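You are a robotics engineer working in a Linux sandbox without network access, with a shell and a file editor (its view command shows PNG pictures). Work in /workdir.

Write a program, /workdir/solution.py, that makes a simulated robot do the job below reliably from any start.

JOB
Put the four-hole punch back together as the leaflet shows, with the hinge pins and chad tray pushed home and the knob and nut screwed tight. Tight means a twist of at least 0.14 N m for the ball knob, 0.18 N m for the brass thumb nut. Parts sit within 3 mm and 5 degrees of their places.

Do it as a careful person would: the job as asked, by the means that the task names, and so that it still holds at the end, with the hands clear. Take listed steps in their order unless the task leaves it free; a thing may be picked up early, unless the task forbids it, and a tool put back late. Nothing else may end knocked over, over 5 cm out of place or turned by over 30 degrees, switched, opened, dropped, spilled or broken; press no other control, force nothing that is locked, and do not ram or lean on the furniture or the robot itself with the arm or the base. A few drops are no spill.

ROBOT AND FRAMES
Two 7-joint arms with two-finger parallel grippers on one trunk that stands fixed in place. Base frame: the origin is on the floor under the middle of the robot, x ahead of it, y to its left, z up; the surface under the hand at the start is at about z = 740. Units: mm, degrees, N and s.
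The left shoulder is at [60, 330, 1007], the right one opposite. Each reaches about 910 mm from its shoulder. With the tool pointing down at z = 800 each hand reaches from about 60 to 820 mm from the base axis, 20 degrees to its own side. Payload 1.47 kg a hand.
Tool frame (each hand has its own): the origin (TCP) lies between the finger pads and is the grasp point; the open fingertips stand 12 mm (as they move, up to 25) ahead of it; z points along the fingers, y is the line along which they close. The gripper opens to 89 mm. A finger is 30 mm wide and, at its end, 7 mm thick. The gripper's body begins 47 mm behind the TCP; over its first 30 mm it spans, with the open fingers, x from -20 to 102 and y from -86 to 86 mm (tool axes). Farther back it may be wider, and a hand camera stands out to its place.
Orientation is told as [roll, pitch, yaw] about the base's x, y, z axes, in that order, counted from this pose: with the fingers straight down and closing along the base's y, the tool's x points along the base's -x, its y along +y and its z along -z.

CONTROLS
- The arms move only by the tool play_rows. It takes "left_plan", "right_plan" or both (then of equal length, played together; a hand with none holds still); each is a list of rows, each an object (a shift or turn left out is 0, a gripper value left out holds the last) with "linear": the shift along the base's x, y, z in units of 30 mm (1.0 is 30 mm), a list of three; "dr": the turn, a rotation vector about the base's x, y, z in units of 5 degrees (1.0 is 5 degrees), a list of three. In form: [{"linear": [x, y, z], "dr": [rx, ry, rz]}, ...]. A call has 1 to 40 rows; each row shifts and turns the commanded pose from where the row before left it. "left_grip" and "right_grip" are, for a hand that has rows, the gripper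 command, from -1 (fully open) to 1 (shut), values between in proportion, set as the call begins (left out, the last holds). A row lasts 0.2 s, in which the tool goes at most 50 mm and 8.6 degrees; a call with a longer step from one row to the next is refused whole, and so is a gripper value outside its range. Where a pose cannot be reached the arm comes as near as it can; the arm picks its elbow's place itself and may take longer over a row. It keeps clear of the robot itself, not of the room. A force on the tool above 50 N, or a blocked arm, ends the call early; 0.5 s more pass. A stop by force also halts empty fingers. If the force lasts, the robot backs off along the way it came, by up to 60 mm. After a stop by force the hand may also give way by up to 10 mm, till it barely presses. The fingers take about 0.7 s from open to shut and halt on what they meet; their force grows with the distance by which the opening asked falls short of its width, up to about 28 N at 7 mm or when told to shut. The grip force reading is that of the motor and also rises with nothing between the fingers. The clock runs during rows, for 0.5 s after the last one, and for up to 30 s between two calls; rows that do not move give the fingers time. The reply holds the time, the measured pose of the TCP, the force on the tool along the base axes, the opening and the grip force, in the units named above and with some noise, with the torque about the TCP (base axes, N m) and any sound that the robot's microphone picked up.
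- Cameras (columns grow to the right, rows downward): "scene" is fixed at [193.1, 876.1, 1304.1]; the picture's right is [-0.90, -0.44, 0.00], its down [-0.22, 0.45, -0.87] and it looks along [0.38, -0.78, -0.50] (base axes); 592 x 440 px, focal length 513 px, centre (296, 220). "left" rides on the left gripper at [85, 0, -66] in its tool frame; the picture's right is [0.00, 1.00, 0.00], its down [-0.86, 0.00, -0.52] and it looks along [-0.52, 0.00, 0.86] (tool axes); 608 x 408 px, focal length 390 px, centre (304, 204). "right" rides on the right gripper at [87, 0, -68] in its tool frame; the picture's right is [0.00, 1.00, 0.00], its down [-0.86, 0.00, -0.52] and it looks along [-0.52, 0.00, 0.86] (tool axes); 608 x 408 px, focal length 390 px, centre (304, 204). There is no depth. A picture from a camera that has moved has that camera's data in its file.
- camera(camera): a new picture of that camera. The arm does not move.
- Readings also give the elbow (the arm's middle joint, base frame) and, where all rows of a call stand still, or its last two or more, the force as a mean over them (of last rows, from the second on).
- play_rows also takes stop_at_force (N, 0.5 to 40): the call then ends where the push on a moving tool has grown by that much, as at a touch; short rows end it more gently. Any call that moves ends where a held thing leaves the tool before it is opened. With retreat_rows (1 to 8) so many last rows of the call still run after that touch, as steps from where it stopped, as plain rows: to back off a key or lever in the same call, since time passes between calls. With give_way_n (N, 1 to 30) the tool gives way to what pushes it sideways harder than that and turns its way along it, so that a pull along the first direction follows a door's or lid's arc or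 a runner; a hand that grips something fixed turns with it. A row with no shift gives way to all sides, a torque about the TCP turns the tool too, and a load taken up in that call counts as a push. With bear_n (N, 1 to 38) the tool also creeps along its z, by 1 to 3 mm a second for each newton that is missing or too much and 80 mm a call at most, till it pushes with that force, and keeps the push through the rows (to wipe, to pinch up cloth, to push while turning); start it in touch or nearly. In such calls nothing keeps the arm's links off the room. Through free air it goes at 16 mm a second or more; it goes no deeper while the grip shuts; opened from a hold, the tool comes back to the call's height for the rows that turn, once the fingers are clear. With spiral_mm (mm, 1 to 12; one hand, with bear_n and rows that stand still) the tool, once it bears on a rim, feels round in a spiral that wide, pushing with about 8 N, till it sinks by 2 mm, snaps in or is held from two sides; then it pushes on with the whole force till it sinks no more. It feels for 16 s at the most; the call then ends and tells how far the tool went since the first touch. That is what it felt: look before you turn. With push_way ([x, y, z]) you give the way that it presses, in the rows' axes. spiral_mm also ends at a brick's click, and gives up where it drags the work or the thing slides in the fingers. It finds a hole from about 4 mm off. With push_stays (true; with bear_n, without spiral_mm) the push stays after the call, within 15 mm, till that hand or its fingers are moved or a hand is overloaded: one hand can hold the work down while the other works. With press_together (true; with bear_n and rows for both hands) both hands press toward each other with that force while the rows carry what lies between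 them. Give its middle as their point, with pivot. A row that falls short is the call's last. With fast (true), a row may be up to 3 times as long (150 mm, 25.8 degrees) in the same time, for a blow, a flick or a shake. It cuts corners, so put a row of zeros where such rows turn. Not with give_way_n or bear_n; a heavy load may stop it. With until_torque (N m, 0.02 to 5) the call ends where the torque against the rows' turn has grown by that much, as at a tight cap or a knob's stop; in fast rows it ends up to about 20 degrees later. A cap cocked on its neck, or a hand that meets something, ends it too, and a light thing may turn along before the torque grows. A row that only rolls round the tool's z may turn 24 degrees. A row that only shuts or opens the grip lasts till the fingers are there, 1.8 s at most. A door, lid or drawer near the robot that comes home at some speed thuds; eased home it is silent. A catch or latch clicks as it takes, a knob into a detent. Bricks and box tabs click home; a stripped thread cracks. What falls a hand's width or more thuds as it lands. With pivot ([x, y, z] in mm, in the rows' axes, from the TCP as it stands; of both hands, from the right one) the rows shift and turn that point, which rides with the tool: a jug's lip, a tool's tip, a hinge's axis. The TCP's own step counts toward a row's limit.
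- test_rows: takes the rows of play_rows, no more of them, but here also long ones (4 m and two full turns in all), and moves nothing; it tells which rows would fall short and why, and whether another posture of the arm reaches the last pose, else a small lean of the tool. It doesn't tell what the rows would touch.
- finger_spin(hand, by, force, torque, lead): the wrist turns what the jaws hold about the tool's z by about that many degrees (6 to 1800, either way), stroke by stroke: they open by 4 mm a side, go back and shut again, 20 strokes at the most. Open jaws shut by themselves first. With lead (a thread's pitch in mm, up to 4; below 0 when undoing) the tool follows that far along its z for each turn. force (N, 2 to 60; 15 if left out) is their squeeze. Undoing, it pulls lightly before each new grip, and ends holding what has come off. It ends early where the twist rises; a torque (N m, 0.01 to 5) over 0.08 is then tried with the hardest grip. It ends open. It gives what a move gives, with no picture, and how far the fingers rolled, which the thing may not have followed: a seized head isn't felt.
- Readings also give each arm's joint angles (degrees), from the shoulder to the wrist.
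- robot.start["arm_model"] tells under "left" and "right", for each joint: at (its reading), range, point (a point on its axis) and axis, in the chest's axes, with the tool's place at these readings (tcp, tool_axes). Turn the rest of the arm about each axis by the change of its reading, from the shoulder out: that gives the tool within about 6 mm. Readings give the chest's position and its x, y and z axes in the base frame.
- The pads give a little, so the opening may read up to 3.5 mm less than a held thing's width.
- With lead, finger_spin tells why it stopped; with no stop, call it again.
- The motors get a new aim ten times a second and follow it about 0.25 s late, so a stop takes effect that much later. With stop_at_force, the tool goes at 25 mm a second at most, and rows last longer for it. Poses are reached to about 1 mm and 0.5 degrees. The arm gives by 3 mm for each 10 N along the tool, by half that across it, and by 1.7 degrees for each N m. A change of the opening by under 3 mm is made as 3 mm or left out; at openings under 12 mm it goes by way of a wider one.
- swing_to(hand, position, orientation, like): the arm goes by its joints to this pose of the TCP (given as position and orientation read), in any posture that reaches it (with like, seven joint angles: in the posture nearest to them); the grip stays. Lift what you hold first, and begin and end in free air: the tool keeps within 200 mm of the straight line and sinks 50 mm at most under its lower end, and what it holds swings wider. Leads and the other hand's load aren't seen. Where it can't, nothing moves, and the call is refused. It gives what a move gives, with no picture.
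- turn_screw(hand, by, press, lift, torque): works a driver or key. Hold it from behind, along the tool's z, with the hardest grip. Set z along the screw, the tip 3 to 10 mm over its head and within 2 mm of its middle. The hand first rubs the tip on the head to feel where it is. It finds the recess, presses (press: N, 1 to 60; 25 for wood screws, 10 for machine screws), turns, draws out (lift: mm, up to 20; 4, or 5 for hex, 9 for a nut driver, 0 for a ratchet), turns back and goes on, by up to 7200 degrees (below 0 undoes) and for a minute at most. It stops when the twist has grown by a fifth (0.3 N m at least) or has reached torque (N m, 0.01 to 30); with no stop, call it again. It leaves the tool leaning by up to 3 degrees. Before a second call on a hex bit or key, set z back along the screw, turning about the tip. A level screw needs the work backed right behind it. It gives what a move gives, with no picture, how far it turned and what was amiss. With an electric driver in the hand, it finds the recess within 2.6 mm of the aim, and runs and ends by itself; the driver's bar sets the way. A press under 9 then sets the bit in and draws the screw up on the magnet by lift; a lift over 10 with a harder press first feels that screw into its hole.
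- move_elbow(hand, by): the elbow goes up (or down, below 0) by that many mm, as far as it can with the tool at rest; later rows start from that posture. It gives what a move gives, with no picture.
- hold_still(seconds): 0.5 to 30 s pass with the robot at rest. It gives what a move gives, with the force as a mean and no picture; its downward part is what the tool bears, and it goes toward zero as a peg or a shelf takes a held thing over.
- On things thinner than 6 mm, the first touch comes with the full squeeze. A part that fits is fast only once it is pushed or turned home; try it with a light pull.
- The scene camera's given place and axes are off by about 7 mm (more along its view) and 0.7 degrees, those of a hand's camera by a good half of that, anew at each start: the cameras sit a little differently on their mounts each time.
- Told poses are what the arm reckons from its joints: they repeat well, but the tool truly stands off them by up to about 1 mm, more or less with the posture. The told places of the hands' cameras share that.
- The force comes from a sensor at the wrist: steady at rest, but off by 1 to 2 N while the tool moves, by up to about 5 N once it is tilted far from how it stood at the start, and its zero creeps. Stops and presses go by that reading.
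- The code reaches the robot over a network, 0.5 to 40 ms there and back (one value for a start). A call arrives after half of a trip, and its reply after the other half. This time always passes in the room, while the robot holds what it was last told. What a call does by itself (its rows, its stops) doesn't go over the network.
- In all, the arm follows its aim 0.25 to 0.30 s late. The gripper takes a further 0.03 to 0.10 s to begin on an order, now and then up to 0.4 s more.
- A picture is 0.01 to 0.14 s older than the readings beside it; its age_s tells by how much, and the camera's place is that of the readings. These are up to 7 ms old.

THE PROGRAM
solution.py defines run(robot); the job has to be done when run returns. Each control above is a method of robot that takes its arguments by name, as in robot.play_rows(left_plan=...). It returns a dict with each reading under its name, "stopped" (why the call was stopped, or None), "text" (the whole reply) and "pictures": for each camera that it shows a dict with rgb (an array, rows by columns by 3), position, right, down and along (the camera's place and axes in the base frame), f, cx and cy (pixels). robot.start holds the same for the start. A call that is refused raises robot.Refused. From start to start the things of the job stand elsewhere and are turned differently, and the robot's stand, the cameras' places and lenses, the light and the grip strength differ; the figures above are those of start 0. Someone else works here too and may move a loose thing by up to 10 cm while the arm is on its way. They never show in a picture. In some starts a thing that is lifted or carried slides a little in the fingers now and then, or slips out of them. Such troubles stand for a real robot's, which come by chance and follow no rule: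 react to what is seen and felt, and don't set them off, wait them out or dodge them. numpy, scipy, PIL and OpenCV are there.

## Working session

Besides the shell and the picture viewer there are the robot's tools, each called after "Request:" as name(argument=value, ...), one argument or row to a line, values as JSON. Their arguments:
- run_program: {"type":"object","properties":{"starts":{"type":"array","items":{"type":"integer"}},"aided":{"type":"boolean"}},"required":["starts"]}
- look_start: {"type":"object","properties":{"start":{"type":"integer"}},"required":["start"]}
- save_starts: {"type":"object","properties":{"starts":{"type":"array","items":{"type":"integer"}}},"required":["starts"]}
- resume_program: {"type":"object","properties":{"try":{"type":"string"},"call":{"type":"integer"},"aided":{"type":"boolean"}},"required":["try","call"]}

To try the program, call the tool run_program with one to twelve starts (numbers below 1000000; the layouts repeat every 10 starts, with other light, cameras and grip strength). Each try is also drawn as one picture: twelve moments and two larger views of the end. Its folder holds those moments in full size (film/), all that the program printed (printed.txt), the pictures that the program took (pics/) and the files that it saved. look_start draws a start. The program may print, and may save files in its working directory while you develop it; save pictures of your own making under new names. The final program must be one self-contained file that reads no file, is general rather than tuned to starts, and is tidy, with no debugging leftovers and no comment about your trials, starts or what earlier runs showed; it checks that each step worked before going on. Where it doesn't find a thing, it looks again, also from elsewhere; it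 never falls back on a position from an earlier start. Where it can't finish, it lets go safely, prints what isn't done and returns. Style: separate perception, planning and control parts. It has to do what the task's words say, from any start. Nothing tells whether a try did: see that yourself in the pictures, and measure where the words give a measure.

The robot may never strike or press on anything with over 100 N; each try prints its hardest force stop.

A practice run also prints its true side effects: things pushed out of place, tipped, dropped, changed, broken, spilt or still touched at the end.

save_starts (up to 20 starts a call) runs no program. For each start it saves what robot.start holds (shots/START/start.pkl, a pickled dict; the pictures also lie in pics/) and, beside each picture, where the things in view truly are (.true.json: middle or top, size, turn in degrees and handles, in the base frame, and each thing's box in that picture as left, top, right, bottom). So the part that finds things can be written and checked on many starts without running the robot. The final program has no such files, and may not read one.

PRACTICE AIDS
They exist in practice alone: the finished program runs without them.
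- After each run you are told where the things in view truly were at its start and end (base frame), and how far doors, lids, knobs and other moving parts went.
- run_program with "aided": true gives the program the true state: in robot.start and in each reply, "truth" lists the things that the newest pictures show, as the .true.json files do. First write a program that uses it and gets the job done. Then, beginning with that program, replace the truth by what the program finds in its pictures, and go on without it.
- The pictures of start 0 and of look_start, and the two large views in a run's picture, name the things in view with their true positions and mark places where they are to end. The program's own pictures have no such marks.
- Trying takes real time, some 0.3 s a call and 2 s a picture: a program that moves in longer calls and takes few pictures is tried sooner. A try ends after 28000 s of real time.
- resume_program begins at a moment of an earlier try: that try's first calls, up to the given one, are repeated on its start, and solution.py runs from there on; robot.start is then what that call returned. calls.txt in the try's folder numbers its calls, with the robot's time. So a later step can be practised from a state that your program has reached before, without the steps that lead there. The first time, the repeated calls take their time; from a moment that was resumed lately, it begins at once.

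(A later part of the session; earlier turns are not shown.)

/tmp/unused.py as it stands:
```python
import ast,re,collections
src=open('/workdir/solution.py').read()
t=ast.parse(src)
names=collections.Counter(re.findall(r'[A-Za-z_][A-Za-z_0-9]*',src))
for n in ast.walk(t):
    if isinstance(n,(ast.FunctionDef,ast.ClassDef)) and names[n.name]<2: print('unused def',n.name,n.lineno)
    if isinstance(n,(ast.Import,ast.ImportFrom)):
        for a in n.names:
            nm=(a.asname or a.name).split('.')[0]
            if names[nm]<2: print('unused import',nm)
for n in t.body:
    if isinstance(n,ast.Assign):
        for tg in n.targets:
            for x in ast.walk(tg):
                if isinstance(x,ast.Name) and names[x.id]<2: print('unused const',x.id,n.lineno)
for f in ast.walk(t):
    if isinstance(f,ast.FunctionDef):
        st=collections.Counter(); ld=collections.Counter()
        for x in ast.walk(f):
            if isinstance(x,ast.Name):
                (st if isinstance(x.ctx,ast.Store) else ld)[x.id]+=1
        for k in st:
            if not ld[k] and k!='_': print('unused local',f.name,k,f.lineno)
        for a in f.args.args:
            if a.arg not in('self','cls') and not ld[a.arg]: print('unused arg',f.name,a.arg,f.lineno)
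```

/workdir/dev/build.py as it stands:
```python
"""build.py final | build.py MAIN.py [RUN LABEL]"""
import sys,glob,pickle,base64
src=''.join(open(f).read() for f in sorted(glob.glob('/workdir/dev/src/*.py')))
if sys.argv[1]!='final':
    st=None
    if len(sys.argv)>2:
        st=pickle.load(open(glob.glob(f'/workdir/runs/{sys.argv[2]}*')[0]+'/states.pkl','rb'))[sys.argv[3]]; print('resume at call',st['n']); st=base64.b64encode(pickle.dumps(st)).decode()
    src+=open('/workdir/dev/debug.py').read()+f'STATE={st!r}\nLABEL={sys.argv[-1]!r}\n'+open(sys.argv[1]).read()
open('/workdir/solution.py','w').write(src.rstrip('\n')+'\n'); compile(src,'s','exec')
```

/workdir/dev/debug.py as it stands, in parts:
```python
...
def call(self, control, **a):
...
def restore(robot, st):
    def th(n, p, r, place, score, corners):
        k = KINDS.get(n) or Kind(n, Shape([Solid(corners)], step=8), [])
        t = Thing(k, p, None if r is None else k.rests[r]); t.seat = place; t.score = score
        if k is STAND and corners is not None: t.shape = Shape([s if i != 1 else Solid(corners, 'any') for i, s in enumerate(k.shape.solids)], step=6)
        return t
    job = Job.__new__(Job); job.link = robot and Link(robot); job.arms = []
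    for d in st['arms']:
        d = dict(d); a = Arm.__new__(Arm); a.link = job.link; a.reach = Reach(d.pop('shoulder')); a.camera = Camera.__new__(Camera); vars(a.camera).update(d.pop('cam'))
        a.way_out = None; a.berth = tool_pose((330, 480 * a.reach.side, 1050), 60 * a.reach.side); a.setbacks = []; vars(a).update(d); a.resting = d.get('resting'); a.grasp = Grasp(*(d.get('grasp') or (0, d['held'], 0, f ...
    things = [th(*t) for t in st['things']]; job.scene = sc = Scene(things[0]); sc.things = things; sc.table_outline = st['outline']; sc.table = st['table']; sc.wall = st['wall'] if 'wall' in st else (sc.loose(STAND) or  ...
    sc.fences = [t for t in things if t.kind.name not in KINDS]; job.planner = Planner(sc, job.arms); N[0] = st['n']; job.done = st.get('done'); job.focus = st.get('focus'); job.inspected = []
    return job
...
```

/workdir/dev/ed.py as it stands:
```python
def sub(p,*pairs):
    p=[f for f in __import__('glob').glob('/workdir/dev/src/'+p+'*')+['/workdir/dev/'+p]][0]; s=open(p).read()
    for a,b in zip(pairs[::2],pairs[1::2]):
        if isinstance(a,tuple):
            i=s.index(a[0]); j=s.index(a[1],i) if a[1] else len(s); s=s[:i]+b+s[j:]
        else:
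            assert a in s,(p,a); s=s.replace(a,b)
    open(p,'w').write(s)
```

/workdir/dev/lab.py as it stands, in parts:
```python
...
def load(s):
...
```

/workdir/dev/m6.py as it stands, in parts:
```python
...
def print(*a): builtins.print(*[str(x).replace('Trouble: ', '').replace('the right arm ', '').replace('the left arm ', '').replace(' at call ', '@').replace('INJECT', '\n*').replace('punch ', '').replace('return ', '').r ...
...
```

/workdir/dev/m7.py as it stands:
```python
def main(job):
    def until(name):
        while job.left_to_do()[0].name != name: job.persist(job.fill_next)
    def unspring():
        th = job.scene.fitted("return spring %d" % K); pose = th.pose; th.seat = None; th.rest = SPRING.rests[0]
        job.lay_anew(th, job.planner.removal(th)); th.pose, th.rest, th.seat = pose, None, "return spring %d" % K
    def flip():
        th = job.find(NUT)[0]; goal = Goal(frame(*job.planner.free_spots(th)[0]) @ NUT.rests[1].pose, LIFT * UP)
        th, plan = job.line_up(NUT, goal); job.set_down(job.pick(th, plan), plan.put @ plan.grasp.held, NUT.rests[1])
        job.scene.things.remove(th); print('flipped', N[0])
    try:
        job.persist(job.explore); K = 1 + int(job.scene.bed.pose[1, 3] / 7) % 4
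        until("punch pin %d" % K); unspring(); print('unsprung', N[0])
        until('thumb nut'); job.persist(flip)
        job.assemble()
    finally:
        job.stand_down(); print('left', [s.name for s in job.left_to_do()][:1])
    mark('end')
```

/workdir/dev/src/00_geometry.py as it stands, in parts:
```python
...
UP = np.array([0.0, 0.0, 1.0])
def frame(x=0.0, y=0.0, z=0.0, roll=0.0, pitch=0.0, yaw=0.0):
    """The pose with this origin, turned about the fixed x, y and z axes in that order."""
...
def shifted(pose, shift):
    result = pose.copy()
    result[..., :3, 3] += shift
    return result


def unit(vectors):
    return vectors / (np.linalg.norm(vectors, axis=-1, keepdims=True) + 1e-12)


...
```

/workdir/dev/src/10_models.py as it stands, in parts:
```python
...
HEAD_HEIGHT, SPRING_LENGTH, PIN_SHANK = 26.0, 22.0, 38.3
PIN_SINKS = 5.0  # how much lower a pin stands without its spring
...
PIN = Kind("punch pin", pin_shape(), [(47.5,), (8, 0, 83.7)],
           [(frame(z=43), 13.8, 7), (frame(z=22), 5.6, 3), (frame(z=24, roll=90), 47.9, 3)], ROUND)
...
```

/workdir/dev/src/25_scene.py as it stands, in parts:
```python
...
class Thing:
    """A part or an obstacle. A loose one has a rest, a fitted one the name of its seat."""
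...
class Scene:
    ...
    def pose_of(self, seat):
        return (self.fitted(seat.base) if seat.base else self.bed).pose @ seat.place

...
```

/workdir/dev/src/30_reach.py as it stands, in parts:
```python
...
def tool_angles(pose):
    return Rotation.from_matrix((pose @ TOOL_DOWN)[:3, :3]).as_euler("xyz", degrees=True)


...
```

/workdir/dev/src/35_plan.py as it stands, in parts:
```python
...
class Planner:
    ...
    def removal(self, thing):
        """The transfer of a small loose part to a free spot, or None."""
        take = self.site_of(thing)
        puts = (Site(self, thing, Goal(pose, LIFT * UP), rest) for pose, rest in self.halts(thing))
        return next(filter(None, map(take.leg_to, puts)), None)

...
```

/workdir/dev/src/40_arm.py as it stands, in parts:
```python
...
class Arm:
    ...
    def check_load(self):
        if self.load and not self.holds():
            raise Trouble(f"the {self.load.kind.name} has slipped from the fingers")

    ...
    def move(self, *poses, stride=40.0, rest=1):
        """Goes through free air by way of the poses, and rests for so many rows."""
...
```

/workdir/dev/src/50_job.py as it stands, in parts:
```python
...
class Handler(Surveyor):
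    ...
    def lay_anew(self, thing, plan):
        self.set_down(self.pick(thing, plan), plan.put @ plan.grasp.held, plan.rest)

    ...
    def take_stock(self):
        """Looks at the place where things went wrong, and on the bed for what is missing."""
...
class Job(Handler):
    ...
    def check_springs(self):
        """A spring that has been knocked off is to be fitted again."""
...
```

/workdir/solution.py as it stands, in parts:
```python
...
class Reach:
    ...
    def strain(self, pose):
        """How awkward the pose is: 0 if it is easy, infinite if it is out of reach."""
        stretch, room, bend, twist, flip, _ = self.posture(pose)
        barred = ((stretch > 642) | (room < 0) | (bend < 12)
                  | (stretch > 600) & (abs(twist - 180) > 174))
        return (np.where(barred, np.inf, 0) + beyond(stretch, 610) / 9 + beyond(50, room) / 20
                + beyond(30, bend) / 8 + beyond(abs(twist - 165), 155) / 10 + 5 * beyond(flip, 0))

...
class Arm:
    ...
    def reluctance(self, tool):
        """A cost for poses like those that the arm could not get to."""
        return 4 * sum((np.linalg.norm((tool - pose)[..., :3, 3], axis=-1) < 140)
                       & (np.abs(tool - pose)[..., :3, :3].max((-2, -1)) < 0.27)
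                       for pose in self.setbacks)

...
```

```bash
cd /workdir/dev; cp -r src /tmp/src_bak14; cat > /tmp/e.py <<'EOF'
from ed import sub
sub('40', '''        inward = 60 * unit((self.berth - self.aim)[:3, 3] * [1, 1, 0])
        try:
            self.move(shifted(self.aim, 50 * UP),
                      shifted(self.aim, inward + (self.berth - self.aim)[2, 3] * UP), stride=15)
        except Trouble:
            self.check_load()
        self.link.call("swing_to", hand=self.name, position=self.berth[:3, 3].tolist(),
                       orientation=tool_angles(self.berth).tolist(), like=self.ELBOW_UP)
        self.aim, self.readings_of_aim, self.parked = self.pose, 0, True
        self.check_load()
''', '''        way = (self.berth - self.aim)[:3, 3]
        low = shifted(self.aim, 50 * UP)
        high = shifted(self.aim, 60 * unit(way * [1, 1, 0]) + way[2] * UP)
        if not self.parked:
            with contextlib.suppress(Trouble):
                self.move(low, (low + high) / 2, high, stride=15)
            self.check_load()
        with contextlib.suppress(Trouble):
            self.link.call("swing_to", hand=self.name, position=self.berth[:3, 3].tolist(),
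                           orientation=tool_angles(self.berth).tolist(), like=self.ELBOW_UP)
            self.aim, self.readings_of_aim, self.parked = self.pose, 0, True
        self.check_load()
''')
sub('30', '''            length = np.linalg.norm(shift)
            count = int(max(length / stride, min(length / 15, 8), np.linalg.norm(turn) / 8) + 0.999)
''', '''            length, sweep = np.linalg.norm(shift), np.hypot(abs(turn[0]) + abs(turn[2]), turn[1])
            count = int(max(length / stride, min(length / 15, 8), sweep / 8) + 0.999)
''')
sub('50', 'for attempt in range(8):', 'for attempt in range(12):',
'''        self.done = []

''', '''        self.done = []
        self.sunk_pin = None  # one that may have sunk into its head for want of a spring

''',
'''            self.check_springs()
            self.take_stock()
''', '''            self.check_springs()
            self.draw_sunk_pin()
            self.take_stock()
''',
'''                    self.draw_pin(seat)

    def draw_pin(self, seat):
        """Takes out the pin that may have sunk into the head, for want of that spring."""
        pose = self.scene.pose_of(seat) @ frame(z=SPRING_LENGTH - PIN_SHANK - PIN_SINKS)
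        pin = Thing(PIN, pose, PIN.rests[0])
        self.scene.things.append(pin)
        plan = self.planner.removal(pin)
        if plan:
            self.lay_anew(pin, plan)
''', '''                    sunk = frame(z=SPRING_LENGTH - PIN_SHANK - PIN_SINKS)
                    self.sunk_pin = Thing(PIN, self.scene.pose_of(seat) @ sunk, PIN.rests[0])
                    self.scene.things.append(self.sunk_pin)

    def draw_sunk_pin(self):
        plan = self.sunk_pin in self.scene.things and self.planner.removal(self.sunk_pin)
        if plan:
            self.lay_anew(self.sunk_pin, plan)
        self.sunk_pin = None
''')
EOF
PYTHONPATH=. python /tmp/e.py; python - <<'EOF'
import pickle
st=pickle.load(open('/workdir/runs/052_start194/states.pkl','rb'))
print([(k,v['n']) for k,v in st.items()][-14:])
EOF
cat m1.py
```

```text
[('return spring 1', 228), ('return spring 2', 253), ('return spring 3', 584), ('return spring 4', 301), ('punch pin 1', 325), ('punch pin 2', 349), ('punch pin 3', 390), ('recover 421', 421), ('recover 441', 441), ('recover 529', 529), ('recover 530', 530), ('recover 620', 620), ('recover 621', 621), ('recover 629', 629)]
def main(job):
    try:
        if not STATE: job.persist(job.explore)
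        elif LABEL.startswith('recover'): job.recover()
        job.assemble()
    finally:
        job.stand_down(); print('left', [s.name for s in job.left_to_do()][:1])
    mark('end')
```

```bash
cd /workdir/dev; sed -i 's/job.inspected = \[\]$/job.inspected = []; job.sunk_pin = None/' debug.py; python build.py m1.py 052_start194 "recover 421"
```

```text
resume at call 421
```

Request:
resume_program(
  try="052_start194",
  call=421,
  aided=true,
)

```text
start 194: the program ran to its end; ended at 1544 s after 509 calls; force stops 0; side effects: none; picture: runs/053_start194/film.png
truly, at the start (base frame, mm): punch bed middle [615.0, 48.0, 797.0], turned -91.0 degrees; punch head middle [738.0, -260.0, 757.0], turned 42.0 degrees; return spring middle [686.0, 339.0, 755.0], turned -3.0 degrees; punch pin middle [723.0, 350.0, 768.0], turned 26.0 degrees; punch head middle [566.0, -358.0, 757.0], turned -127.0 degrees; return spring middle [645.0, 456.0, 755.0], turned -88.0 degrees; punch pin middle [818.0, 264.0, 768.0], turned 136.0 degrees; punch head middle [688.0, -342.0, 757.0], turned -152.0 degrees; return spring middle [528.0, 68.0, 755.0], turned -27.0 degrees; punch pin middle [615.0, 485.0, 768.0], turned -171.0 degrees; punch head middle [514.0, -142.0, 757.0], turned -31.0 degrees; return spring middle [694.0, 423.0, 755.0], turned 43.0 degrees; punch pin middle [532.0, -35.0, 768.0], turned 92.0 degrees; punch lever plate middle [440.0, 311.0, 756.0], turned -89.0 degrees; hinge pin middle [449.0, -23.0, 752.0], turned -22.0 degrees; hinge pin middle [386.0, 78.0, 752.0], turned -30.0 degrees
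truly, at the end (base frame, mm): punch bed middle [615.0, 48.0, 797.0], turned -91.0 degrees; punch head middle [627.0, 169.0, 784.0], turned -92.0 degrees; punch pin middle [608.0, -72.0, 799.0], turned -5.0 degrees; punch head middle [626.0, 89.0, 784.0], turned -92.0 degrees; return spring middle [609.0, 89.0, 802.0], turned -137.0 degrees; punch head middle [624.0, -72.0, 784.0], turned -90.0 degrees; return spring middle [610.0, 169.0, 802.0], turned -13.0 degrees; punch pin middle [609.0, 89.0, 799.0], turned 157.0 degrees; punch head middle [625.0, 8.0, 784.0], turned -90.0 degrees; return spring middle [607.0, -72.0, 802.0], turned -4.0 degrees; punch pin middle [611.0, 169.0, 799.0], turned 100.0 degrees; punch lever plate middle [593.0, 49.0, 834.0], turned -91.0 degrees; hinge pin middle [653.0, 197.0, 838.0], turned -172.0 degrees; paper stop middle [586.0, 209.0, 777.0], turned -91.0 degrees; chad tray middle [579.0, 48.0, 760.0], turned -91.0 degrees; ball knob middle [542.0, 50.0, 847.0], turned -165.0 degrees
 at call 421
Trouble: the left arm fell short of its aim.
 at call 742
left []
```

```bash
cd /workdir/dev; grep " l [0-9]\|TEST\|=====\|pick\|stopover" ../runs/053_start194/trace.txt | sed 's/ F \[.* j \[/ j [/' | awk -F'[][]' '$2>722 && $2<752' | cut -c1-200 | head -40
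```

```text
[723] 1183.6 play_r l 31 {'stop_at_force': 6} [580.0, 209.1, 802.3] [-0.1, 0.0, -0.9] j [-7, 26, 113, -159] el 1248.0 {'stopped': 'stopped in row 26 (left hand): touch'}
[724] 1184.5 play_r l 1 {'left_grip': 0.28} [579.5, 208.8, 802.2] [0.2, -0.2, -0.9] j [-6, 26, 113, -158] el 1248.0 
[725] 1186.0 play_r l 5  [579.3, 209.2, 841.9] [0.2, -0.2, -0.8] j [-8, 22, 112, -160] el 1259.8 
[726] ===== thumb nut
[727] 1187.2 play_r l 1 {'left_grip': 0.09} [579.3, 209.3, 841.8] [0.2, -0.2, -0.8] j [-8, 22, 112, -160] el 1259.8 
[729] 1189.5 play_r l 8  [627.5, 198.0, 902.0] [0.1, 0.2, -16.0] j [-8, 27, 94, -175] el 1246.0 
[730] pick thumb nut [ 514.91 -249.03  751.76] left 11.0 [-7.  0. 30.] [  0.    0.  -15.8] [ 0.    0.   31.05]
[731] 1190.2 play_r l 1 {'left_grip': 0.09} [627.5, 198.0, 902.1] [0.1, 0.2, -16.0] j [-8, 27, 94, -175] el 1246.0 
[733] 1197.8 play_r l 29  [552.5, -217.3, 829.8] [-7.0, -0.2, 30.1] j [-117, -67, 46, -115] el 1085.0 
[736] 1199.7 play_r l 6  [513.2, -247.7, 805.1] [-7.0, -0.1, 30.1] j [-112, -68, 49, -112] el 1081.1 
[737] 1201.4 play_r l 6 {'stop_at_force': 5} [513.2, -247.5, 774.5] [-6.9, -0.1, 30.1] j [-112, -70, 49, -113] el 1067.8 
[738] 1202.3 play_r l 1 {'left_grip': 1.0} [513.2, -247.4, 774.6] [-6.9, -0.2, 30.1] j [-112, -70, 49, -113] el 1067.8 
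[739] 1203.5 play_r l 3  [513.7, -247.0, 799.2] [-6.9, -0.2, 30.1] j [-112, -68, 49, -113] el 1078.0 
[740] TEST ould fall short: row 22, 26, 28 (row 22: joint 3, 7 at its end (1 is at the shoulder); short by 28.0 mm and 3.0 degrees; another posture of the arm reaches the last pose)
[741] 1208.4 play_r l 19  [499.6, -188.4, 1049.8] [-7.0, -0.2, 30.2] j [-114, -48, 42, -111] el 1173.1 
[742] 1212.9 play_r l 31  [501.6, 183.3, 864.4] [-0.3, 0.0, -12.4] j [-156, -7, 127, -175] el 1291.0 {'left hand out of reach, approached as far as the arm can': 'row 18 (row 18: joint 3, 7 at its end
[742] ===== recover 742
[743] 1214.5 play_r l 3  [501.6, 184.1, 888.8] [-0.3, 0.0, -12.5] j [-155, -5, 125, -175] el 1295.0 
[745] 1218.6 play_r l 17  [381.1, -58.7, 830.8] [-7.1, 0.0, -30.3] j [-114, -17, 121, -175] el 1272.8 
[747] 1220.2 play_r l 5  [380.0, -58.3, 792.0] [-7.2, 0.0, -29.8] j [-120, -21, 123, -175] el 1263.1 
[748] 1222.6 play_r l 11 {'stop_at_force': 4} [380.9, -58.1, 774.5] [-7.1, 0.0, -29.7] j [-123, -23, 123, -176] el 1257.0 {'stopped': 'stopped in row 9 (left hand): touch'}
[749] 1223.5 play_r l 1 {'left_grip': 0.28} [380.9, -58.1, 774.5] [-7.1, 0.0, -30.2] j [-123, -23, 123, -176] el 1256.0 
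[750] 1225.3 play_r l 6  [381.7, -58.2, 830.1] [-7.1, 0.0, -30.2] j [-116, -17, 121, -175] el 1273.3 
```

```bash
cd /workdir/dev; python build.py final; cp ../solution.py /tmp/sol_v14.py; python /tmp/unused.py; awk 'length>100' ../solution.py | head; wc -l ../solution.py; grep -n "open(\|pickle\|import " ../solution.py
```

```text
unused def run 2723
unused local explain mask 885
unused local belongs_to_other mask 1363
            cost = arm.reach.strain(tool) + arm.reluctance(tool) + np.abs([tilt, x, 4 * y]).sum() / 10
2733 ../solution.py
12:import contextlib
13:import itertools
14:from collections import namedtuple
15:from functools import cached_property, lru_cache, partial
17:import cv2
18:import numpy as np
19:from numpy.linalg import inv as inverse
20:from scipy.sparse.csgraph import dijkstra
21:from scipy.spatial import ConvexHull
22:from scipy.spatial.transform import Rotation
1258:                       if self.in_the_open(thing.spot[None, :3, 3], 6)), key=first)
1302:                if density > least and self.in_the_open(point[None], 6)]
1407:    def in_the_open(self, points, margin):
1735:            if self.scene.in_the_open(point[None], 70) and not self.under_knob(point):
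```

```bash
cd /workdir/dev; cat > /tmp/e.py <<'EOF'
from ed import sub
sub('35', '''            cost = arm.reach.strain(tool) + arm.reluctance(tool) + np.abs([tilt, x, 4 * y]).sum() / 10
''', '''            cost = np.abs([tilt, x, 4 * y]).sum() / 10
            cost += arm.reach.strain(tool) + arm.reluctance(tool)
''')
EOF
PYTHONPATH=. python /tmp/e.py; python build.py final; cp ../solution.py /tmp/sol_v14.py; awk 'length>100' ../solution.py | head -3; head -24 ../solution.py
```

```text
"""Reassembles the four-hole punch with two arms and their hand cameras.

The file has five parts:
  geometry    poses and convex solids
  models      the shapes of the parts, of the things around them and of the gripper
  perception  fits those shapes to the edges and colours in the pictures
  planning    chooses hands, grasps and viewpoints that are in reach and clear
  control     moves the arms, and carries out and checks the steps of the leaflet

Lengths are in mm and angles in degrees. A pose is a 4 x 4 matrix.
"""
import contextlib
import itertools
from collections import namedtuple
from functools import cached_property, lru_cache, partial

import cv2
import numpy as np
from numpy.linalg import inv as inverse
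from scipy.sparse.csgraph import dijkstra
from scipy.spatial import ConvexHull
from scipy.spatial.transform import Rotation

# ======================================================================================
```

Request:
run_program(
  starts=[210,211,212,213,214],
)

```text
start 210: the program ran to its end; ended at 1283 s after 741 calls; force stops 0; side effects: none; picture: runs/054_start210/film.png
truly, at the start (base frame, mm): punch bed middle [619.0, 12.0, 790.0], turned -91.0 degrees; punch head middle [495.0, -112.0, 750.0], turned -136.0 degrees; return spring middle [655.0, 514.0, 748.0], turned 33.0 degrees; punch pin middle [853.0, 255.0, 761.0], turned -107.0 degrees; punch head middle [538.0, -408.0, 750.0], turned 96.0 degrees; return spring middle [612.0, 383.0, 748.0], turned 24.0 degrees; punch pin middle [760.0, 410.0, 761.0], turned 25.0 degrees; punch head middle [572.0, -241.0, 750.0], turned -97.0 degrees; return spring middle [427.0, 99.0, 748.0], turned -95.0 degrees; punch pin middle [611.0, 327.0, 761.0], turned 36.0 degrees; punch head middle [684.0, -309.0, 750.0], turned 123.0 degrees; return spring middle [714.0, 364.0, 748.0], turned 38.0 degrees; punch pin middle [705.0, 485.0, 761.0], turned 6.0 degrees; punch lever plate middle [456.0, 292.0, 749.0], turned -91.0 degrees; hinge pin middle [419.0, 51.0, 745.0], turned -37.0 degrees; hinge pin middle [359.0, -25.0, 745.0], turned -8.0 degrees
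truly, at the end (base frame, mm): punch bed middle [619.0, 12.0, 790.0], turned -91.0 degrees; punch head middle [629.0, -28.0, 776.0], turned -90.0 degrees; punch head middle [630.0, 52.0, 776.0], turned -90.0 degrees; punch head middle [628.0, -108.0, 776.0], turned -91.0 degrees; punch lever plate middle [596.0, 13.0, 827.0], turned -91.0 degrees; hinge pin middle [657.0, 161.0, 830.0], turned 1.0 degrees; paper stop middle [591.0, 173.0, 770.0], turned -91.0 degrees; chad tray middle [583.0, 14.0, 753.0], turned -91.0 degrees; ball knob middle [546.0, 14.0, 839.0], turned -99.0 degrees; grey printer plug middle [523.0, 654.0, 743.0], turned 176.0 degrees; grey printer plug middle [566.0, 651.0, 743.0], turned 176.0 degrees
Trouble: the ball knob does not lie as it did.
The punch is assembled.

start 211: the program ran to its end; ended at 1238 s after 745 calls; force stops 0; side effects: none; picture: runs/054_start211/film.png
truly, at the start (base frame, mm): punch bed middle [542.0, -76.0, 784.0], turned -91.0 degrees; punch head middle [431.0, -129.0, 744.0], turned -34.0 degrees; return spring middle [680.0, 228.0, 742.0], turned -112.0 degrees; punch pin middle [462.0, 428.0, 755.0], turned -75.0 degrees; punch head middle [353.0, -167.0, 744.0], turned 165.0 degrees; return spring middle [514.0, 313.0, 742.0], turned -92.0 degrees; punch pin middle [445.0, 1.0, 755.0], turned -131.0 degrees; punch head middle [473.0, -478.0, 744.0], turned 144.0 degrees; return spring middle [743.0, 349.0, 742.0], turned -5.0 degrees; punch pin middle [372.0, 43.0, 755.0], turned 168.0 degrees; punch head middle [564.0, -353.0, 744.0], turned -83.0 degrees; return spring middle [685.0, 294.0, 742.0], turned -140.0 degrees; punch pin middle [527.0, 167.0, 755.0], turned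 -122.0 degrees; punch lever plate middle [362.0, 228.0, 743.0], turned -89.0 degrees; hinge pin middle [333.0, -29.0, 739.0], turned -19.0 degrees; hinge pin middle [296.0, -99.0, 739.0], turned 12.0 degrees
truly, at the end (base frame, mm): punch bed middle [542.0, -76.0, 784.0], turned -91.0 degrees; punch head middle [553.0, -36.0, 770.0], turned -90.0 degrees; punch pin middle [538.0, 44.0, 786.0], turned -121.0 degrees; punch head middle [555.0, 44.0, 770.0], turned -90.0 degrees; return spring middle [538.0, 43.0, 789.0], turned -109.0 degrees; punch pin middle [533.0, -196.0, 786.0], turned -162.0 degrees; punch head middle [550.0, -196.0, 770.0], turned -90.0 degrees; return spring middle [534.0, -196.0, 789.0], turned -20.0 degrees; punch head middle [552.0, -116.0, 770.0], turned -90.0 degrees; return spring middle [537.0, -37.0, 789.0], turned -171.0 degrees; punch lever plate middle [519.0, -75.0, 821.0], turned -91.0 degrees; hinge pin middle [581.0, 73.0, 824.0], turned 8.0 degrees; hinge pin middle [575.0, -226.0, 824.0], turned 3.0 degrees; paper stop middle [514.0, 85.0, 764.0], turned 89.0 degrees; chad tray middle [506.0, -76.0, 747.0], turned -91.0 degrees; ball knob middle [469.0, -74.0, 833.0], turned -15.0 degrees
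Trouble: the left arm stopped in row 3 (left hand): the held thing left the tool; the commanded pose is now the measured one.
The punch is assembled.

start 212: the program ran to its end; ended at 1252 s after 741 calls; force stops 0; side effects: none; picture: runs/054_start212/film.png
truly, at the start (base frame, mm): punch bed middle [529.0, 160.0, 790.0], turned -83.0 degrees; punch head middle [586.0, -203.0, 750.0], turned 126.0 degrees; return spring middle [622.0, 671.0, 748.0], turned 100.0 degrees; punch pin middle [428.0, 573.0, 761.0], turned 115.0 degrees; punch head middle [654.0, -164.0, 750.0], turned -7.0 degrees; return spring middle [598.0, 624.0, 748.0], turned -116.0 degrees; punch pin middle [444.0, 659.0, 761.0], turned -29.0 degrees; punch head middle [575.0, -84.0, 750.0], turned -163.0 degrees; return spring middle [439.0, 536.0, 748.0], turned 177.0 degrees; punch pin middle [655.0, 426.0, 761.0], turned -9.0 degrees; punch head middle [512.0, -245.0, 750.0], turned 124.0 degrees; return spring middle [459.0, 479.0, 748.0], turned 64.0 degrees; punch pin middle [308.0, 624.0, 761.0], turned -174.0 degrees; punch lever plate middle [316.0, 404.0, 749.0], turned -74.0 degrees; hinge pin middle [334.0, 130.0, 745.0], turned 8.0 degrees; hinge pin middle [426.0, 109.0, 745.0], turned -28.0 degrees
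truly, at the end (base frame, mm): punch bed middle [529.0, 160.0, 790.0], turned -83.0 degrees; punch head middle [544.0, 121.0, 776.0], turned -82.0 degrees; return spring middle [537.0, 39.0, 795.0], turned 62.0 degrees; punch head middle [554.0, 42.0, 776.0], turned -82.0 degrees; return spring middle [528.0, 118.0, 795.0], turned -167.0 degrees; punch pin middle [528.0, 119.0, 792.0], turned -96.0 degrees; punch head middle [525.0, 280.0, 776.0], turned -83.0 degrees; punch pin middle [537.0, 39.0, 792.0], turned 100.0 degrees; punch head middle [535.0, 200.0, 776.0], turned -82.0 degrees; punch lever plate middle [507.0, 158.0, 827.0], turned -83.0 degrees; hinge pin middle [547.0, 312.0, 830.0], turned 14.0 degrees; hinge pin middle [582.0, 16.0, 830.0], turned 16.0 degrees; paper stop middle [480.0, 316.0, 770.0], turned -83.0 degrees; chad tray middle [493.0, 156.0, 753.0], turned -83.0 degrees; ball knob middle [457.0, 152.0, 839.0], turned 64.0 degrees; brass thumb nut middle [480.0, 316.0, 785.0], turned -157.0 degrees
The punch is assembled.

start 213: the program ran to its end; ended at 1289 s after 748 calls; force stops 0; side effects: none; picture: runs/054_start213/film.png
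truly, at the start (base frame, mm): punch bed middle [555.0, 28.0, 795.0], turned -91.0 degrees; punch head middle [454.0, -278.0, 756.0], turned 134.0 degrees; return spring middle [521.0, 514.0, 754.0], turned -148.0 degrees; punch pin middle [681.0, 476.0, 767.0], turned -63.0 degrees; punch head middle [658.0, -275.0, 756.0], turned -32.0 degrees; return spring middle [494.0, 345.0, 754.0], turned -86.0 degrees; punch pin middle [464.0, 308.0, 767.0], turned 49.0 degrees; punch head middle [367.0, -1.0, 756.0], turned 162.0 degrees; return spring middle [704.0, 351.0, 754.0], turned 89.0 degrees; punch pin middle [729.0, 432.0, 767.0], turned 12.0 degrees; punch head middle [554.0, -382.0, 756.0], turned -58.0 degrees; return spring middle [552.0, 372.0, 754.0], turned -26.0 degrees; punch pin middle [497.0, 402.0, 767.0], turned 119.0 degrees; punch lever plate middle [343.0, 324.0, 754.0], turned -81.0 degrees; hinge pin middle [392.0, 79.0, 751.0], turned 7.0 degrees; hinge pin middle [339.0, 132.0, 751.0], turned 8.0 degrees
truly, at the end (base frame, mm): punch bed middle [554.0, 28.0, 795.0], turned -91.0 degrees; punch head middle [566.0, 68.0, 782.0], turned -90.0 degrees; punch head middle [564.0, -13.0, 782.0], turned -90.0 degrees; return spring middle [550.0, 147.0, 800.0], turned -102.0 degrees; punch head middle [567.0, 148.0, 782.0], turned -90.0 degrees; return spring middle [549.0, 68.0, 800.0], turned -56.0 degrees; punch lever plate middle [532.0, 29.0, 832.0], turned -91.0 degrees; hinge pin middle [593.0, 177.0, 836.0], turned -179.0 degrees; paper stop middle [526.0, 189.0, 776.0], turned 89.0 degrees; chad tray middle [518.0, 29.0, 759.0], turned -91.0 degrees; ball knob middle [481.0, 30.0, 845.0], turned -82.0 degrees; brass thumb nut middle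 [526.0, 189.0, 790.0], turned -90.0 degrees; grey printer plug middle [487.0, 663.0, 748.0], turned 178.0 degrees; desk speaker middle [618.0, 661.0, 806.0], turned -92.0 degrees; pin block middle [599.0, 354.0, 756.0], turned -92.0 degrees
Trouble: the fingers missed the punch head.
The punch is assembled.

start 214: the program ran to its end; ended at 1330 s after 784 calls; force stops 0; side effects: none; picture: runs/054_start214/film.png
truly, at the start (base frame, mm): punch bed middle [615.0, 48.0, 786.0], turned -91.0 degrees; punch head middle [738.0, -260.0, 746.0], turned 42.0 degrees; return spring middle [686.0, 339.0, 744.0], turned -3.0 degrees; punch pin middle [723.0, 350.0, 757.0], turned 26.0 degrees; punch head middle [566.0, -358.0, 746.0], turned -127.0 degrees; return spring middle [645.0, 456.0, 744.0], turned -88.0 degrees; punch pin middle [818.0, 264.0, 757.0], turned 136.0 degrees; punch head middle [688.0, -342.0, 746.0], turned -152.0 degrees; return spring middle [528.0, 68.0, 744.0], turned -27.0 degrees; punch pin middle [615.0, 485.0, 757.0], turned -171.0 degrees; punch head middle [514.0, -142.0, 746.0], turned -31.0 degrees; return spring middle [694.0, 423.0, 744.0], turned 43.0 degrees; punch pin middle [532.0, -35.0, 757.0], turned 92.0 degrees; punch lever plate middle [440.0, 311.0, 745.0], turned -89.0 degrees; hinge pin middle [449.0, -23.0, 741.0], turned -22.0 degrees; hinge pin middle [386.0, 78.0, 741.0], turned -30.0 degrees
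truly, at the end (base frame, mm): punch bed middle [615.0, 48.0, 786.0], turned -91.0 degrees; punch head middle [624.0, -72.0, 772.0], turned -92.0 degrees; punch head middle [625.0, 8.0, 772.0], turned -90.0 degrees; return spring middle [610.0, 88.0, 791.0], turned -134.0 degrees; punch pin middle [610.0, 168.0, 788.0], turned 18.0 degrees; punch head middle [626.0, 88.0, 772.0], turned -90.0 degrees; return spring middle [611.0, 168.0, 791.0], turned -11.0 degrees; punch head middle [627.0, 168.0, 772.0], turned -90.0 degrees; punch lever plate middle [593.0, 49.0, 823.0], turned -91.0 degrees; hinge pin middle [653.0, 197.0, 826.0], turned -171.0 degrees; paper stop middle [586.0, 209.0, 766.0], turned -91.0 degrees; chad tray middle [579.0, 50.0, 749.0], turned -91.0 degrees; ball knob middle [542.0, 50.0, 835.0], turned -169.0 degrees; brass thumb nut middle [586.0, 209.0, 781.0], turned 79.0 degrees; grey printer plug middle [518.0, 638.0, 739.0], turned 180.0 degrees; desk speaker middle [649.0, 640.0, 797.0], turned -90.0 degrees
Trouble: the fingers missed the punch head.
Trouble: the punch pin 1 has slid too far in the fingers.
The punch is assembled.
```

```bash
cd /workdir/dev; ls ../runs/054_start210/film; ls ../runs/054_start210/pics | tail -12; grep -n "STOP = " -B3 -A12 src/10_models.py; cat mont.py
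```

```text
00_0s.png
01_39s.png
02_97s.png
03_142s.png
04_215s.png
05_298s.png
06_426s.png
07_593s.png
08_819s.png
09_959s.png
10_1122s.png
11_1283s.png
657_left.json
657_left.png
662_left.json
662_left.png
736_left.json
736_left.png
740_left.json
740_left.png
749_left.json
749_left.png
760_right.json
760_right.png
170-                 [frame(roll=roll) for roll in range(0, 360, 45)])
171-KNOB = Kind("ball knob", knob_shape(), [(26,), (14.5, 180), (18, 0, 75)],
172-            [(frame(z=26.3), 36.3, 10)], ROUND)
173:STOP = Kind("paper stop", stop_shape(), [(8,), (13, 90), (19, 0, 90)],
174-            [(frame(z=9, yaw=90), 35.6, 5), (frame(z=10), 23.6, 5)], ROUND[::12])
175-NUT = Kind("thumb nut", nut_shape(), [(10,), (7, 180), (14, 0, 90)],
176-           [(frame(z=9.5), 24.6, 6), (frame(z=6.5), 24.6, 6)], ROUND)
177-LARGE_KINDS = (BED, STAND, TRAY, LEVER, RACK)
178-SMALL_KINDS = (KNOB, HEAD, STOP, NUT, HINGE_PIN, SPRING, PIN)
179-
180-
181-class Seat:
182-    """A part's place, on the bed or on the part in another seat, and how deep it goes in."""
183-
184-    def __init__(self, name, kind, place, depth, way=(0, 0, -1), base=None):
185-        self.name, self.kind, self.place, self.depth = name, kind, place, depth
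import sys,glob,numpy as np
from PIL import Image, ImageDraw
def mont(files,out,cols=3,rot=False,scale=1.0,crop=None,gamma=1.0):
    ims=[]
    for f in files:
        im=Image.open(f).convert('RGB')
        if crop: im=im.crop(crop)
        if gamma!=1: im=Image.fromarray((255*(np.array(im)/255.)**gamma).astype(np.uint8))
        if rot: im=im.rotate(180)
        if scale!=1: im=im.resize((int(im.width*scale),int(im.height*scale)),Image.LANCZOS)
        ImageDraw.Draw(im).text((3,3),f.split('/')[-1],fill=(255,255,0)); ims.append(im)
    w=max(i.width for i in ims);h=max(i.height for i in ims)
    cols=min(cols,len(ims))
    M=Image.new('RGB',(w*cols,h*((len(ims)+cols-1)//cols)))
    for k,i in enumerate(ims): M.paste(i,(k%cols*w,k//cols*h))
    M.save(out)
if __name__=='__main__':
    import argparse
    a=argparse.ArgumentParser(); a.add_argument('files',nargs='+'); a.add_argument('-c',type=int,default=3); a.add_argument('-r',action='store_true'); a.add_argument('-s',type=float,default=1); a.add_argument('-g',type=float,default=1); a.add_argument('--crop'); a.add_argument('-o',default='/workdir/pics/m.png')
    a=a.parse_args(); mont(a.files,a.o,a.c,a.r,a.s,eval(a.crop) if a.crop else None,a.g)
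```

View /workdir/runs/054_start211/film.png

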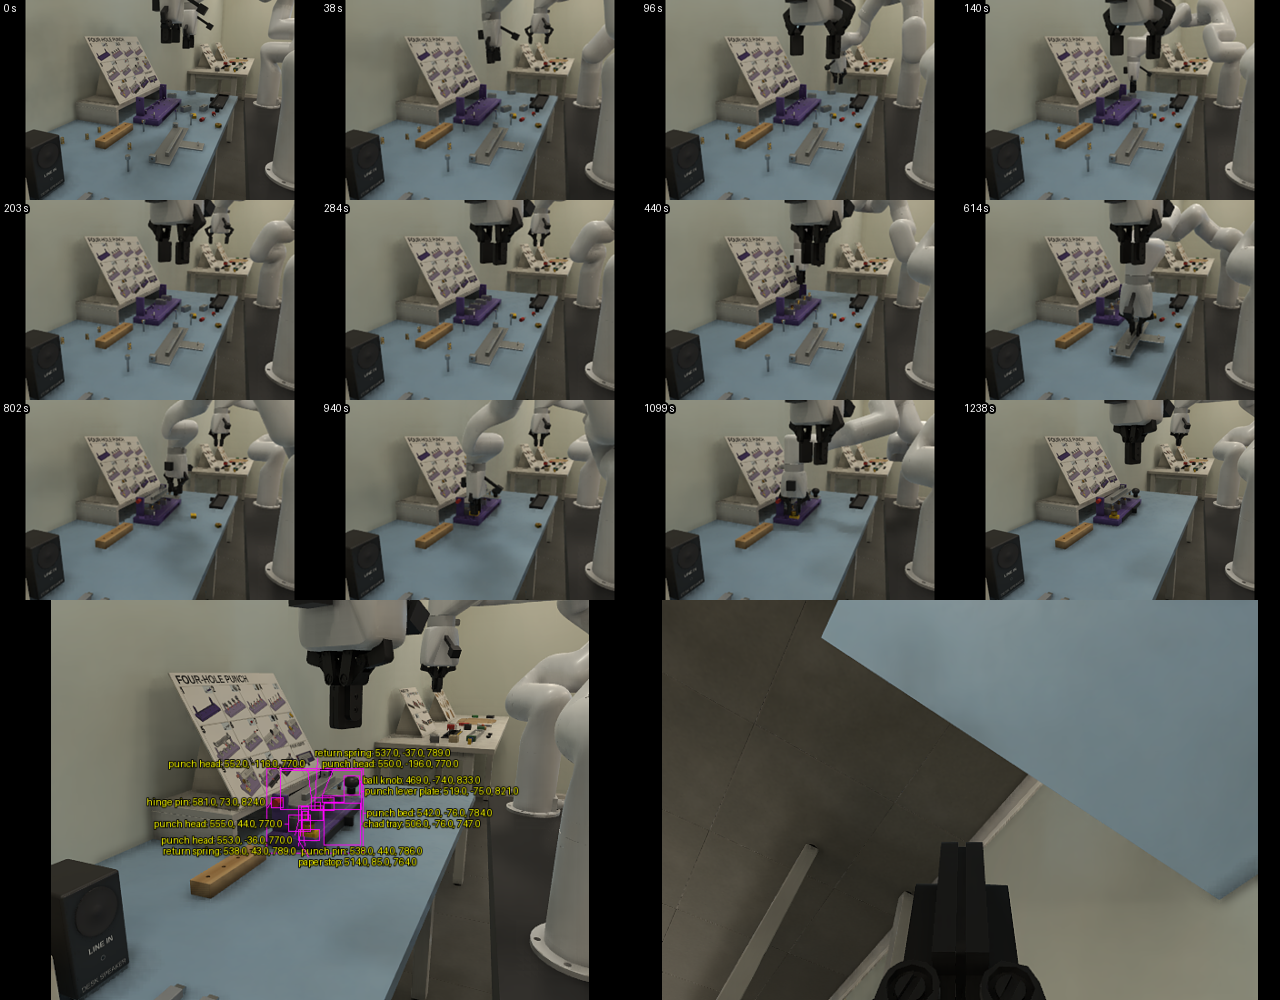

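Request:
run_program(
  starts=[215,216,217,218,219],
)

```text
start 215: the program ran to its end; ended at 1290 s after 724 calls; force stops 0; side effects: none; picture: runs/055_start215/film.png
truly, at the start (base frame, mm): punch bed middle [520.0, 134.0, 782.0], turned -91.0 degrees; punch head middle [599.0, -111.0, 743.0], turned 97.0 degrees; return spring middle [641.0, 484.0, 741.0], turned -10.0 degrees; punch pin middle [449.0, 578.0, 754.0], turned -62.0 degrees; punch head middle [487.0, -105.0, 743.0], turned 9.0 degrees; punch pin middle [441.0, 452.0, 754.0], turned -54.0 degrees; punch head middle [593.0, -281.0, 743.0], turned 13.0 degrees; return spring middle [483.0, 596.0, 741.0], turned -59.0 degrees; punch pin middle [504.0, 638.0, 754.0], turned -5.0 degrees; punch head middle [607.0, -186.0, 743.0], turned -36.0 degrees; return spring middle [228.0, 267.0, 741.0], turned -37.0 degrees; punch pin middle [599.0, 504.0, 754.0], turned -160.0 degrees; punch lever plate middle [345.0, 407.0, 741.0], turned -85.0 degrees; hinge pin middle [329.0, 79.0, 738.0], turned -20.0 degrees; hinge pin middle [273.0, 118.0, 738.0], turned 11.0 degrees; paper stop middle [240.0, 14.0, 737.0], turned -147.0 degrees
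truly, at the end (base frame, mm): punch bed middle [520.0, 134.0, 782.0], turned -91.0 degrees; punch head middle [531.0, 175.0, 769.0], turned -91.0 degrees; return spring middle [513.0, 95.0, 787.0], turned -71.0 degrees; punch head middle [532.0, 255.0, 769.0], turned -92.0 degrees; return spring middle [511.0, 15.0, 787.0], turned -146.0 degrees; punch head middle [529.0, 14.0, 769.0], turned -91.0 degrees; punch pin middle [513.0, 95.0, 784.0], turned -67.0 degrees; punch head middle [530.0, 94.0, 769.0], turned -90.0 degrees; punch pin middle [512.0, 15.0, 784.0], turned 153.0 degrees; punch lever plate middle [497.0, 135.0, 820.0], turned -91.0 degrees; hinge pin middle [554.0, -15.0, 823.0], turned -170.0 degrees; paper stop middle [491.0, 295.0, 763.0], turned 89.0 degrees; chad tray middle [483.0, 135.0, 746.0], turned -91.0 degrees; ball knob middle [447.0, 135.0, 832.0], turned -106.0 degrees; brass thumb nut middle [491.0, 295.0, 777.0], turned -1.0 degrees; pin block middle [530.0, 447.0, 743.0], turned -87.0 degrees
Trouble: the punch head does not lie as it did.
The punch is assembled.

start 216: the program ran to its end; ended at 1218 s after 708 calls; force stops 0; side effects: none; picture: runs/055_start216/film.png
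truly, at the start (base frame, mm): punch bed middle [549.0, 173.0, 802.0], turned -86.0 degrees; punch head middle [443.0, 56.0, 762.0], turned -109.0 degrees; return spring middle [524.0, 587.0, 760.0], turned -92.0 degrees; punch pin middle [440.0, 259.0, 773.0], turned 108.0 degrees; punch head middle [531.0, -136.0, 762.0], turned 109.0 degrees; return spring middle [637.0, 428.0, 760.0], turned 22.0 degrees; punch pin middle [485.0, 411.0, 773.0], turned 75.0 degrees; punch head middle [582.0, -205.0, 762.0], turned 91.0 degrees; return spring middle [469.0, 489.0, 760.0], turned 112.0 degrees; punch pin middle [562.0, 596.0, 773.0], turned -3.0 degrees; punch head middle [753.0, -115.0, 762.0], turned 19.0 degrees; return spring middle [428.0, 118.0, 760.0], turned -160.0 degrees; punch pin middle [387.0, 144.0, 773.0], turned -63.0 degrees; punch lever plate middle [358.0, 422.0, 761.0], turned -85.0 degrees; hinge pin middle [324.0, 219.0, 757.0], turned -26.0 degrees; hinge pin middle [336.0, 94.0, 757.0], turned -3.0 degrees
truly, at the end (base frame, mm): punch bed middle [549.0, 173.0, 802.0], turned -86.0 degrees; punch head middle [550.0, 293.0, 789.0], turned -85.0 degrees; punch head middle [556.0, 213.0, 789.0], turned -84.0 degrees; punch head middle [562.0, 134.0, 789.0], turned -86.0 degrees; return spring middle [539.0, 212.0, 807.0], turned 73.0 degrees; punch head middle [568.0, 54.0, 789.0], turned -85.0 degrees; return spring middle [533.0, 292.0, 807.0], turned -141.0 degrees; punch pin middle [533.0, 292.0, 804.0], turned -43.0 degrees; punch lever plate middle [526.0, 171.0, 839.0], turned -86.0 degrees; hinge pin middle [573.0, 324.0, 843.0], turned 7.0 degrees; paper stop middle [505.0, 330.0, 782.0], turned 95.0 degrees; chad tray middle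 [512.0, 169.0, 765.0], turned -86.0 degrees; ball knob middle [476.0, 168.0, 852.0], turned -123.0 degrees; brass thumb nut middle [505.0, 330.0, 797.0], turned 104.0 degrees; pin block middle [567.0, 476.0, 762.0], turned -87.0 degrees; grey printer plug middle [427.0, 772.0, 755.0], turned -177.0 degrees
The punch is assembled.

start 217: the program ran to its end; ended at 1486 s after 848 calls; force stops 0; side effects: none; picture: runs/055_start217/film.png
truly, at the start (base frame, mm): punch bed middle [551.0, -154.0, 796.0], turned -91.0 degrees; punch head middle [260.0, -312.0, 756.0], turned -176.0 degrees; return spring middle [619.0, 276.0, 754.0], turned -102.0 degrees; punch pin middle [520.0, 202.0, 767.0], turned 61.0 degrees; punch head middle [535.0, -599.0, 756.0], turned -29.0 degrees; return spring middle [720.0, 73.0, 754.0], turned -48.0 degrees; punch pin middle [431.0, -115.0, 767.0], turned -128.0 degrees; punch head middle [572.0, -412.0, 756.0], turned -92.0 degrees; return spring middle [639.0, 77.0, 754.0], turned 162.0 degrees; punch pin middle [463.0, -48.0, 767.0], turned -109.0 degrees; punch head middle [455.0, -482.0, 756.0], turned 69.0 degrees; return spring middle [700.0, 214.0, 754.0], turned 79.0 degrees; punch pin middle [537.0, 342.0, 767.0], turned 58.0 degrees; punch lever plate middle [350.0, 102.0, 755.0], turned -91.0 degrees; hinge pin middle [355.0, -196.0, 751.0], turned -15.0 degrees; hinge pin middle [277.0, -145.0, 751.0], turned 6.0 degrees
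truly, at the end (base frame, mm): punch bed middle [551.0, -154.0, 796.0], turned -91.0 degrees; punch head middle [564.0, -34.0, 782.0], turned -92.0 degrees; return spring middle [547.0, -33.0, 801.0], turned -145.0 degrees; punch head middle [559.0, -275.0, 782.0], turned -90.0 degrees; return spring middle [542.0, -274.0, 801.0], turned 5.0 degrees; punch pin middle [547.0, -34.0, 798.0], turned 175.0 degrees; punch head middle [562.0, -115.0, 782.0], turned -90.0 degrees; punch pin middle [542.0, -275.0, 798.0], turned -141.0 degrees; punch head middle [561.0, -195.0, 782.0], turned -92.0 degrees; return spring middle [544.0, -194.0, 801.0], turned 61.0 degrees; punch pin middle [544.0, -194.0, 798.0], turned -20.0 degrees; punch lever plate middle [529.0, -153.0, 833.0], turned -91.0 degrees; hinge pin middle [584.0, -304.0, 836.0], turned -177.0 degrees; hinge pin middle [590.0, -6.0, 836.0], turned -174.0 degrees; paper stop middle [523.0, 7.0, 776.0], turned 89.0 degrees; chad tray middle [515.0, -153.0, 759.0], turned -91.0 degrees
Trouble: the left arm stopped in row 3 (left hand): the held thing left the tool; the commanded pose is now the measured one.
Trouble: the right arm stopped in row 13 (right hand): the held thing left the tool; the commanded pose is now the measured one.
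Trouble: the left arm stopped in row 4 (left hand): the held thing left the tool; the commanded pose is now the measured one.
Trouble: the right arm fell short of its aim.
The punch is assembled.

start 218: the program ran to its end; ended at 1331 s after 779 calls; force stops 0; side effects: none; picture: runs/055_start218/film.png
truly, at the start (base frame, mm): punch bed middle [603.0, 36.0, 793.0], turned -87.0 degrees; punch head middle [606.0, -294.0, 754.0], turned 57.0 degrees; return spring middle [382.0, 449.0, 752.0], turned -177.0 degrees; punch pin middle [608.0, 521.0, 765.0], turned -24.0 degrees; punch head middle [729.0, -274.0, 754.0], turned 116.0 degrees; return spring middle [563.0, 289.0, 752.0], turned 114.0 degrees; punch pin middle [685.0, 272.0, 746.0], turned -170.0 degrees; punch head middle [486.0, -261.0, 754.0], turned 63.0 degrees; return spring middle [693.0, 358.0, 752.0], turned 102.0 degrees; punch pin middle [609.0, 446.0, 765.0], turned -51.0 degrees; punch head middle [515.0, -373.0, 754.0], turned -71.0 degrees; return spring middle [548.0, 356.0, 752.0], turned -126.0 degrees; punch pin middle [535.0, 520.0, 765.0], turned -20.0 degrees; punch lever plate middle [397.0, 261.0, 752.0], turned -109.0 degrees; hinge pin middle [401.0, 23.0, 749.0], turned 32.0 degrees; hinge pin middle [469.0, -164.0, 749.0], turned 40.0 degrees
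truly, at the end (base frame, mm): punch bed middle [603.0, 36.0, 793.0], turned -87.0 degrees; punch head middle [612.0, 77.0, 780.0], turned -87.0 degrees; return spring middle [591.0, 155.0, 798.0], turned 159.0 degrees; punch head middle [615.0, -3.0, 780.0], turned -87.0 degrees; punch pin middle [591.0, 155.0, 795.0], turned 136.0 degrees; punch head middle [608.0, 156.0, 780.0], turned -86.0 degrees; punch head middle [619.0, -83.0, 780.0], turned -87.0 degrees; return spring middle [595.0, 75.0, 798.0], turned -154.0 degrees; punch pin middle [595.0, 76.0, 795.0], turned -69.0 degrees; punch lever plate middle [580.0, 36.0, 830.0], turned -87.0 degrees; hinge pin middle [632.0, 187.0, 834.0], turned 13.0 degrees; paper stop middle [565.0, 195.0, 774.0], turned -87.0 degrees; chad tray middle [566.0, 35.0, 757.0], turned -87.0 degrees; ball knob middle [530.0, 34.0, 843.0], turned 19.0 degrees; brass thumb nut middle [565.0, 195.0, 788.0], turned -69.0 degrees; grey printer plug middle [487.0, 631.0, 746.0], turned -178.0 degrees
Trouble: the right arm stopped in row 7 (right hand): the held thing left the tool; the commanded pose is now the measured one.
Trouble: the thumb nut does not lie as it did.
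The punch is assembled.

start 219: the program ran to its end; ended at 1199 s after 715 calls; force stops 0; side effects: none; picture: runs/055_start219/film.png
truly, at the start (base frame, mm): punch bed middle [590.0, -96.0, 800.0], turned -95.0 degrees; punch head middle [543.0, -326.0, 760.0], turned 4.0 degrees; return spring middle [493.0, 354.0, 758.0], turned -103.0 degrees; punch pin middle [722.0, 220.0, 771.0], turned -146.0 degrees; punch head middle [529.0, -440.0, 760.0], turned 130.0 degrees; return spring middle [515.0, -17.0, 758.0], turned -82.0 degrees; punch pin middle [794.0, 268.0, 771.0], turned -101.0 degrees; punch head middle [498.0, -516.0, 760.0], turned 31.0 degrees; return spring middle [717.0, 396.0, 758.0], turned -82.0 degrees; punch pin middle [714.0, 154.0, 771.0], turned -140.0 degrees; punch head middle [661.0, -438.0, 760.0], turned 162.0 degrees; return spring middle [534.0, 118.0, 758.0], turned 68.0 degrees; punch pin middle [725.0, 362.0, 771.0], turned -174.0 degrees; punch lever plate middle [440.0, 176.0, 759.0], turned -95.0 degrees; hinge pin middle [364.0, -1.0, 755.0], turned -34.0 degrees; hinge pin middle [469.0, -18.0, 755.0], turned 14.0 degrees
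truly, at the end (base frame, mm): punch bed middle [590.0, -96.0, 800.0], turned -95.0 degrees; punch head middle [611.0, 23.0, 787.0], turned -95.0 degrees; return spring middle [594.0, 24.0, 805.0], turned -122.0 degrees; punch head middle [604.0, -57.0, 787.0], turned -95.0 degrees; punch pin middle [573.0, -215.0, 802.0], turned -136.0 degrees; punch head middle [597.0, -137.0, 787.0], turned -95.0 degrees; return spring middle [573.0, -215.0, 805.0], turned 152.0 degrees; punch head middle [590.0, -217.0, 787.0], turned -95.0 degrees; punch pin middle [594.0, 24.0, 802.0], turned 151.0 degrees; punch lever plate middle [567.0, -93.0, 837.0], turned -95.0 degrees; hinge pin middle [639.0, 50.0, 841.0], turned 4.0 degrees; hinge pin middle [613.0, -248.0, 841.0], turned 6.0 degrees; paper stop middle [574.0, 66.0, 780.0], turned 85.0 degrees; chad tray middle [554.0, -93.0, 763.0], turned -95.0 degrees; ball knob middle [517.0, -89.0, 850.0], turned 14.0 degrees; brass thumb nut middle [573.0, 67.0, 795.0], turned 157.0 degrees
The punch is assembled.
```

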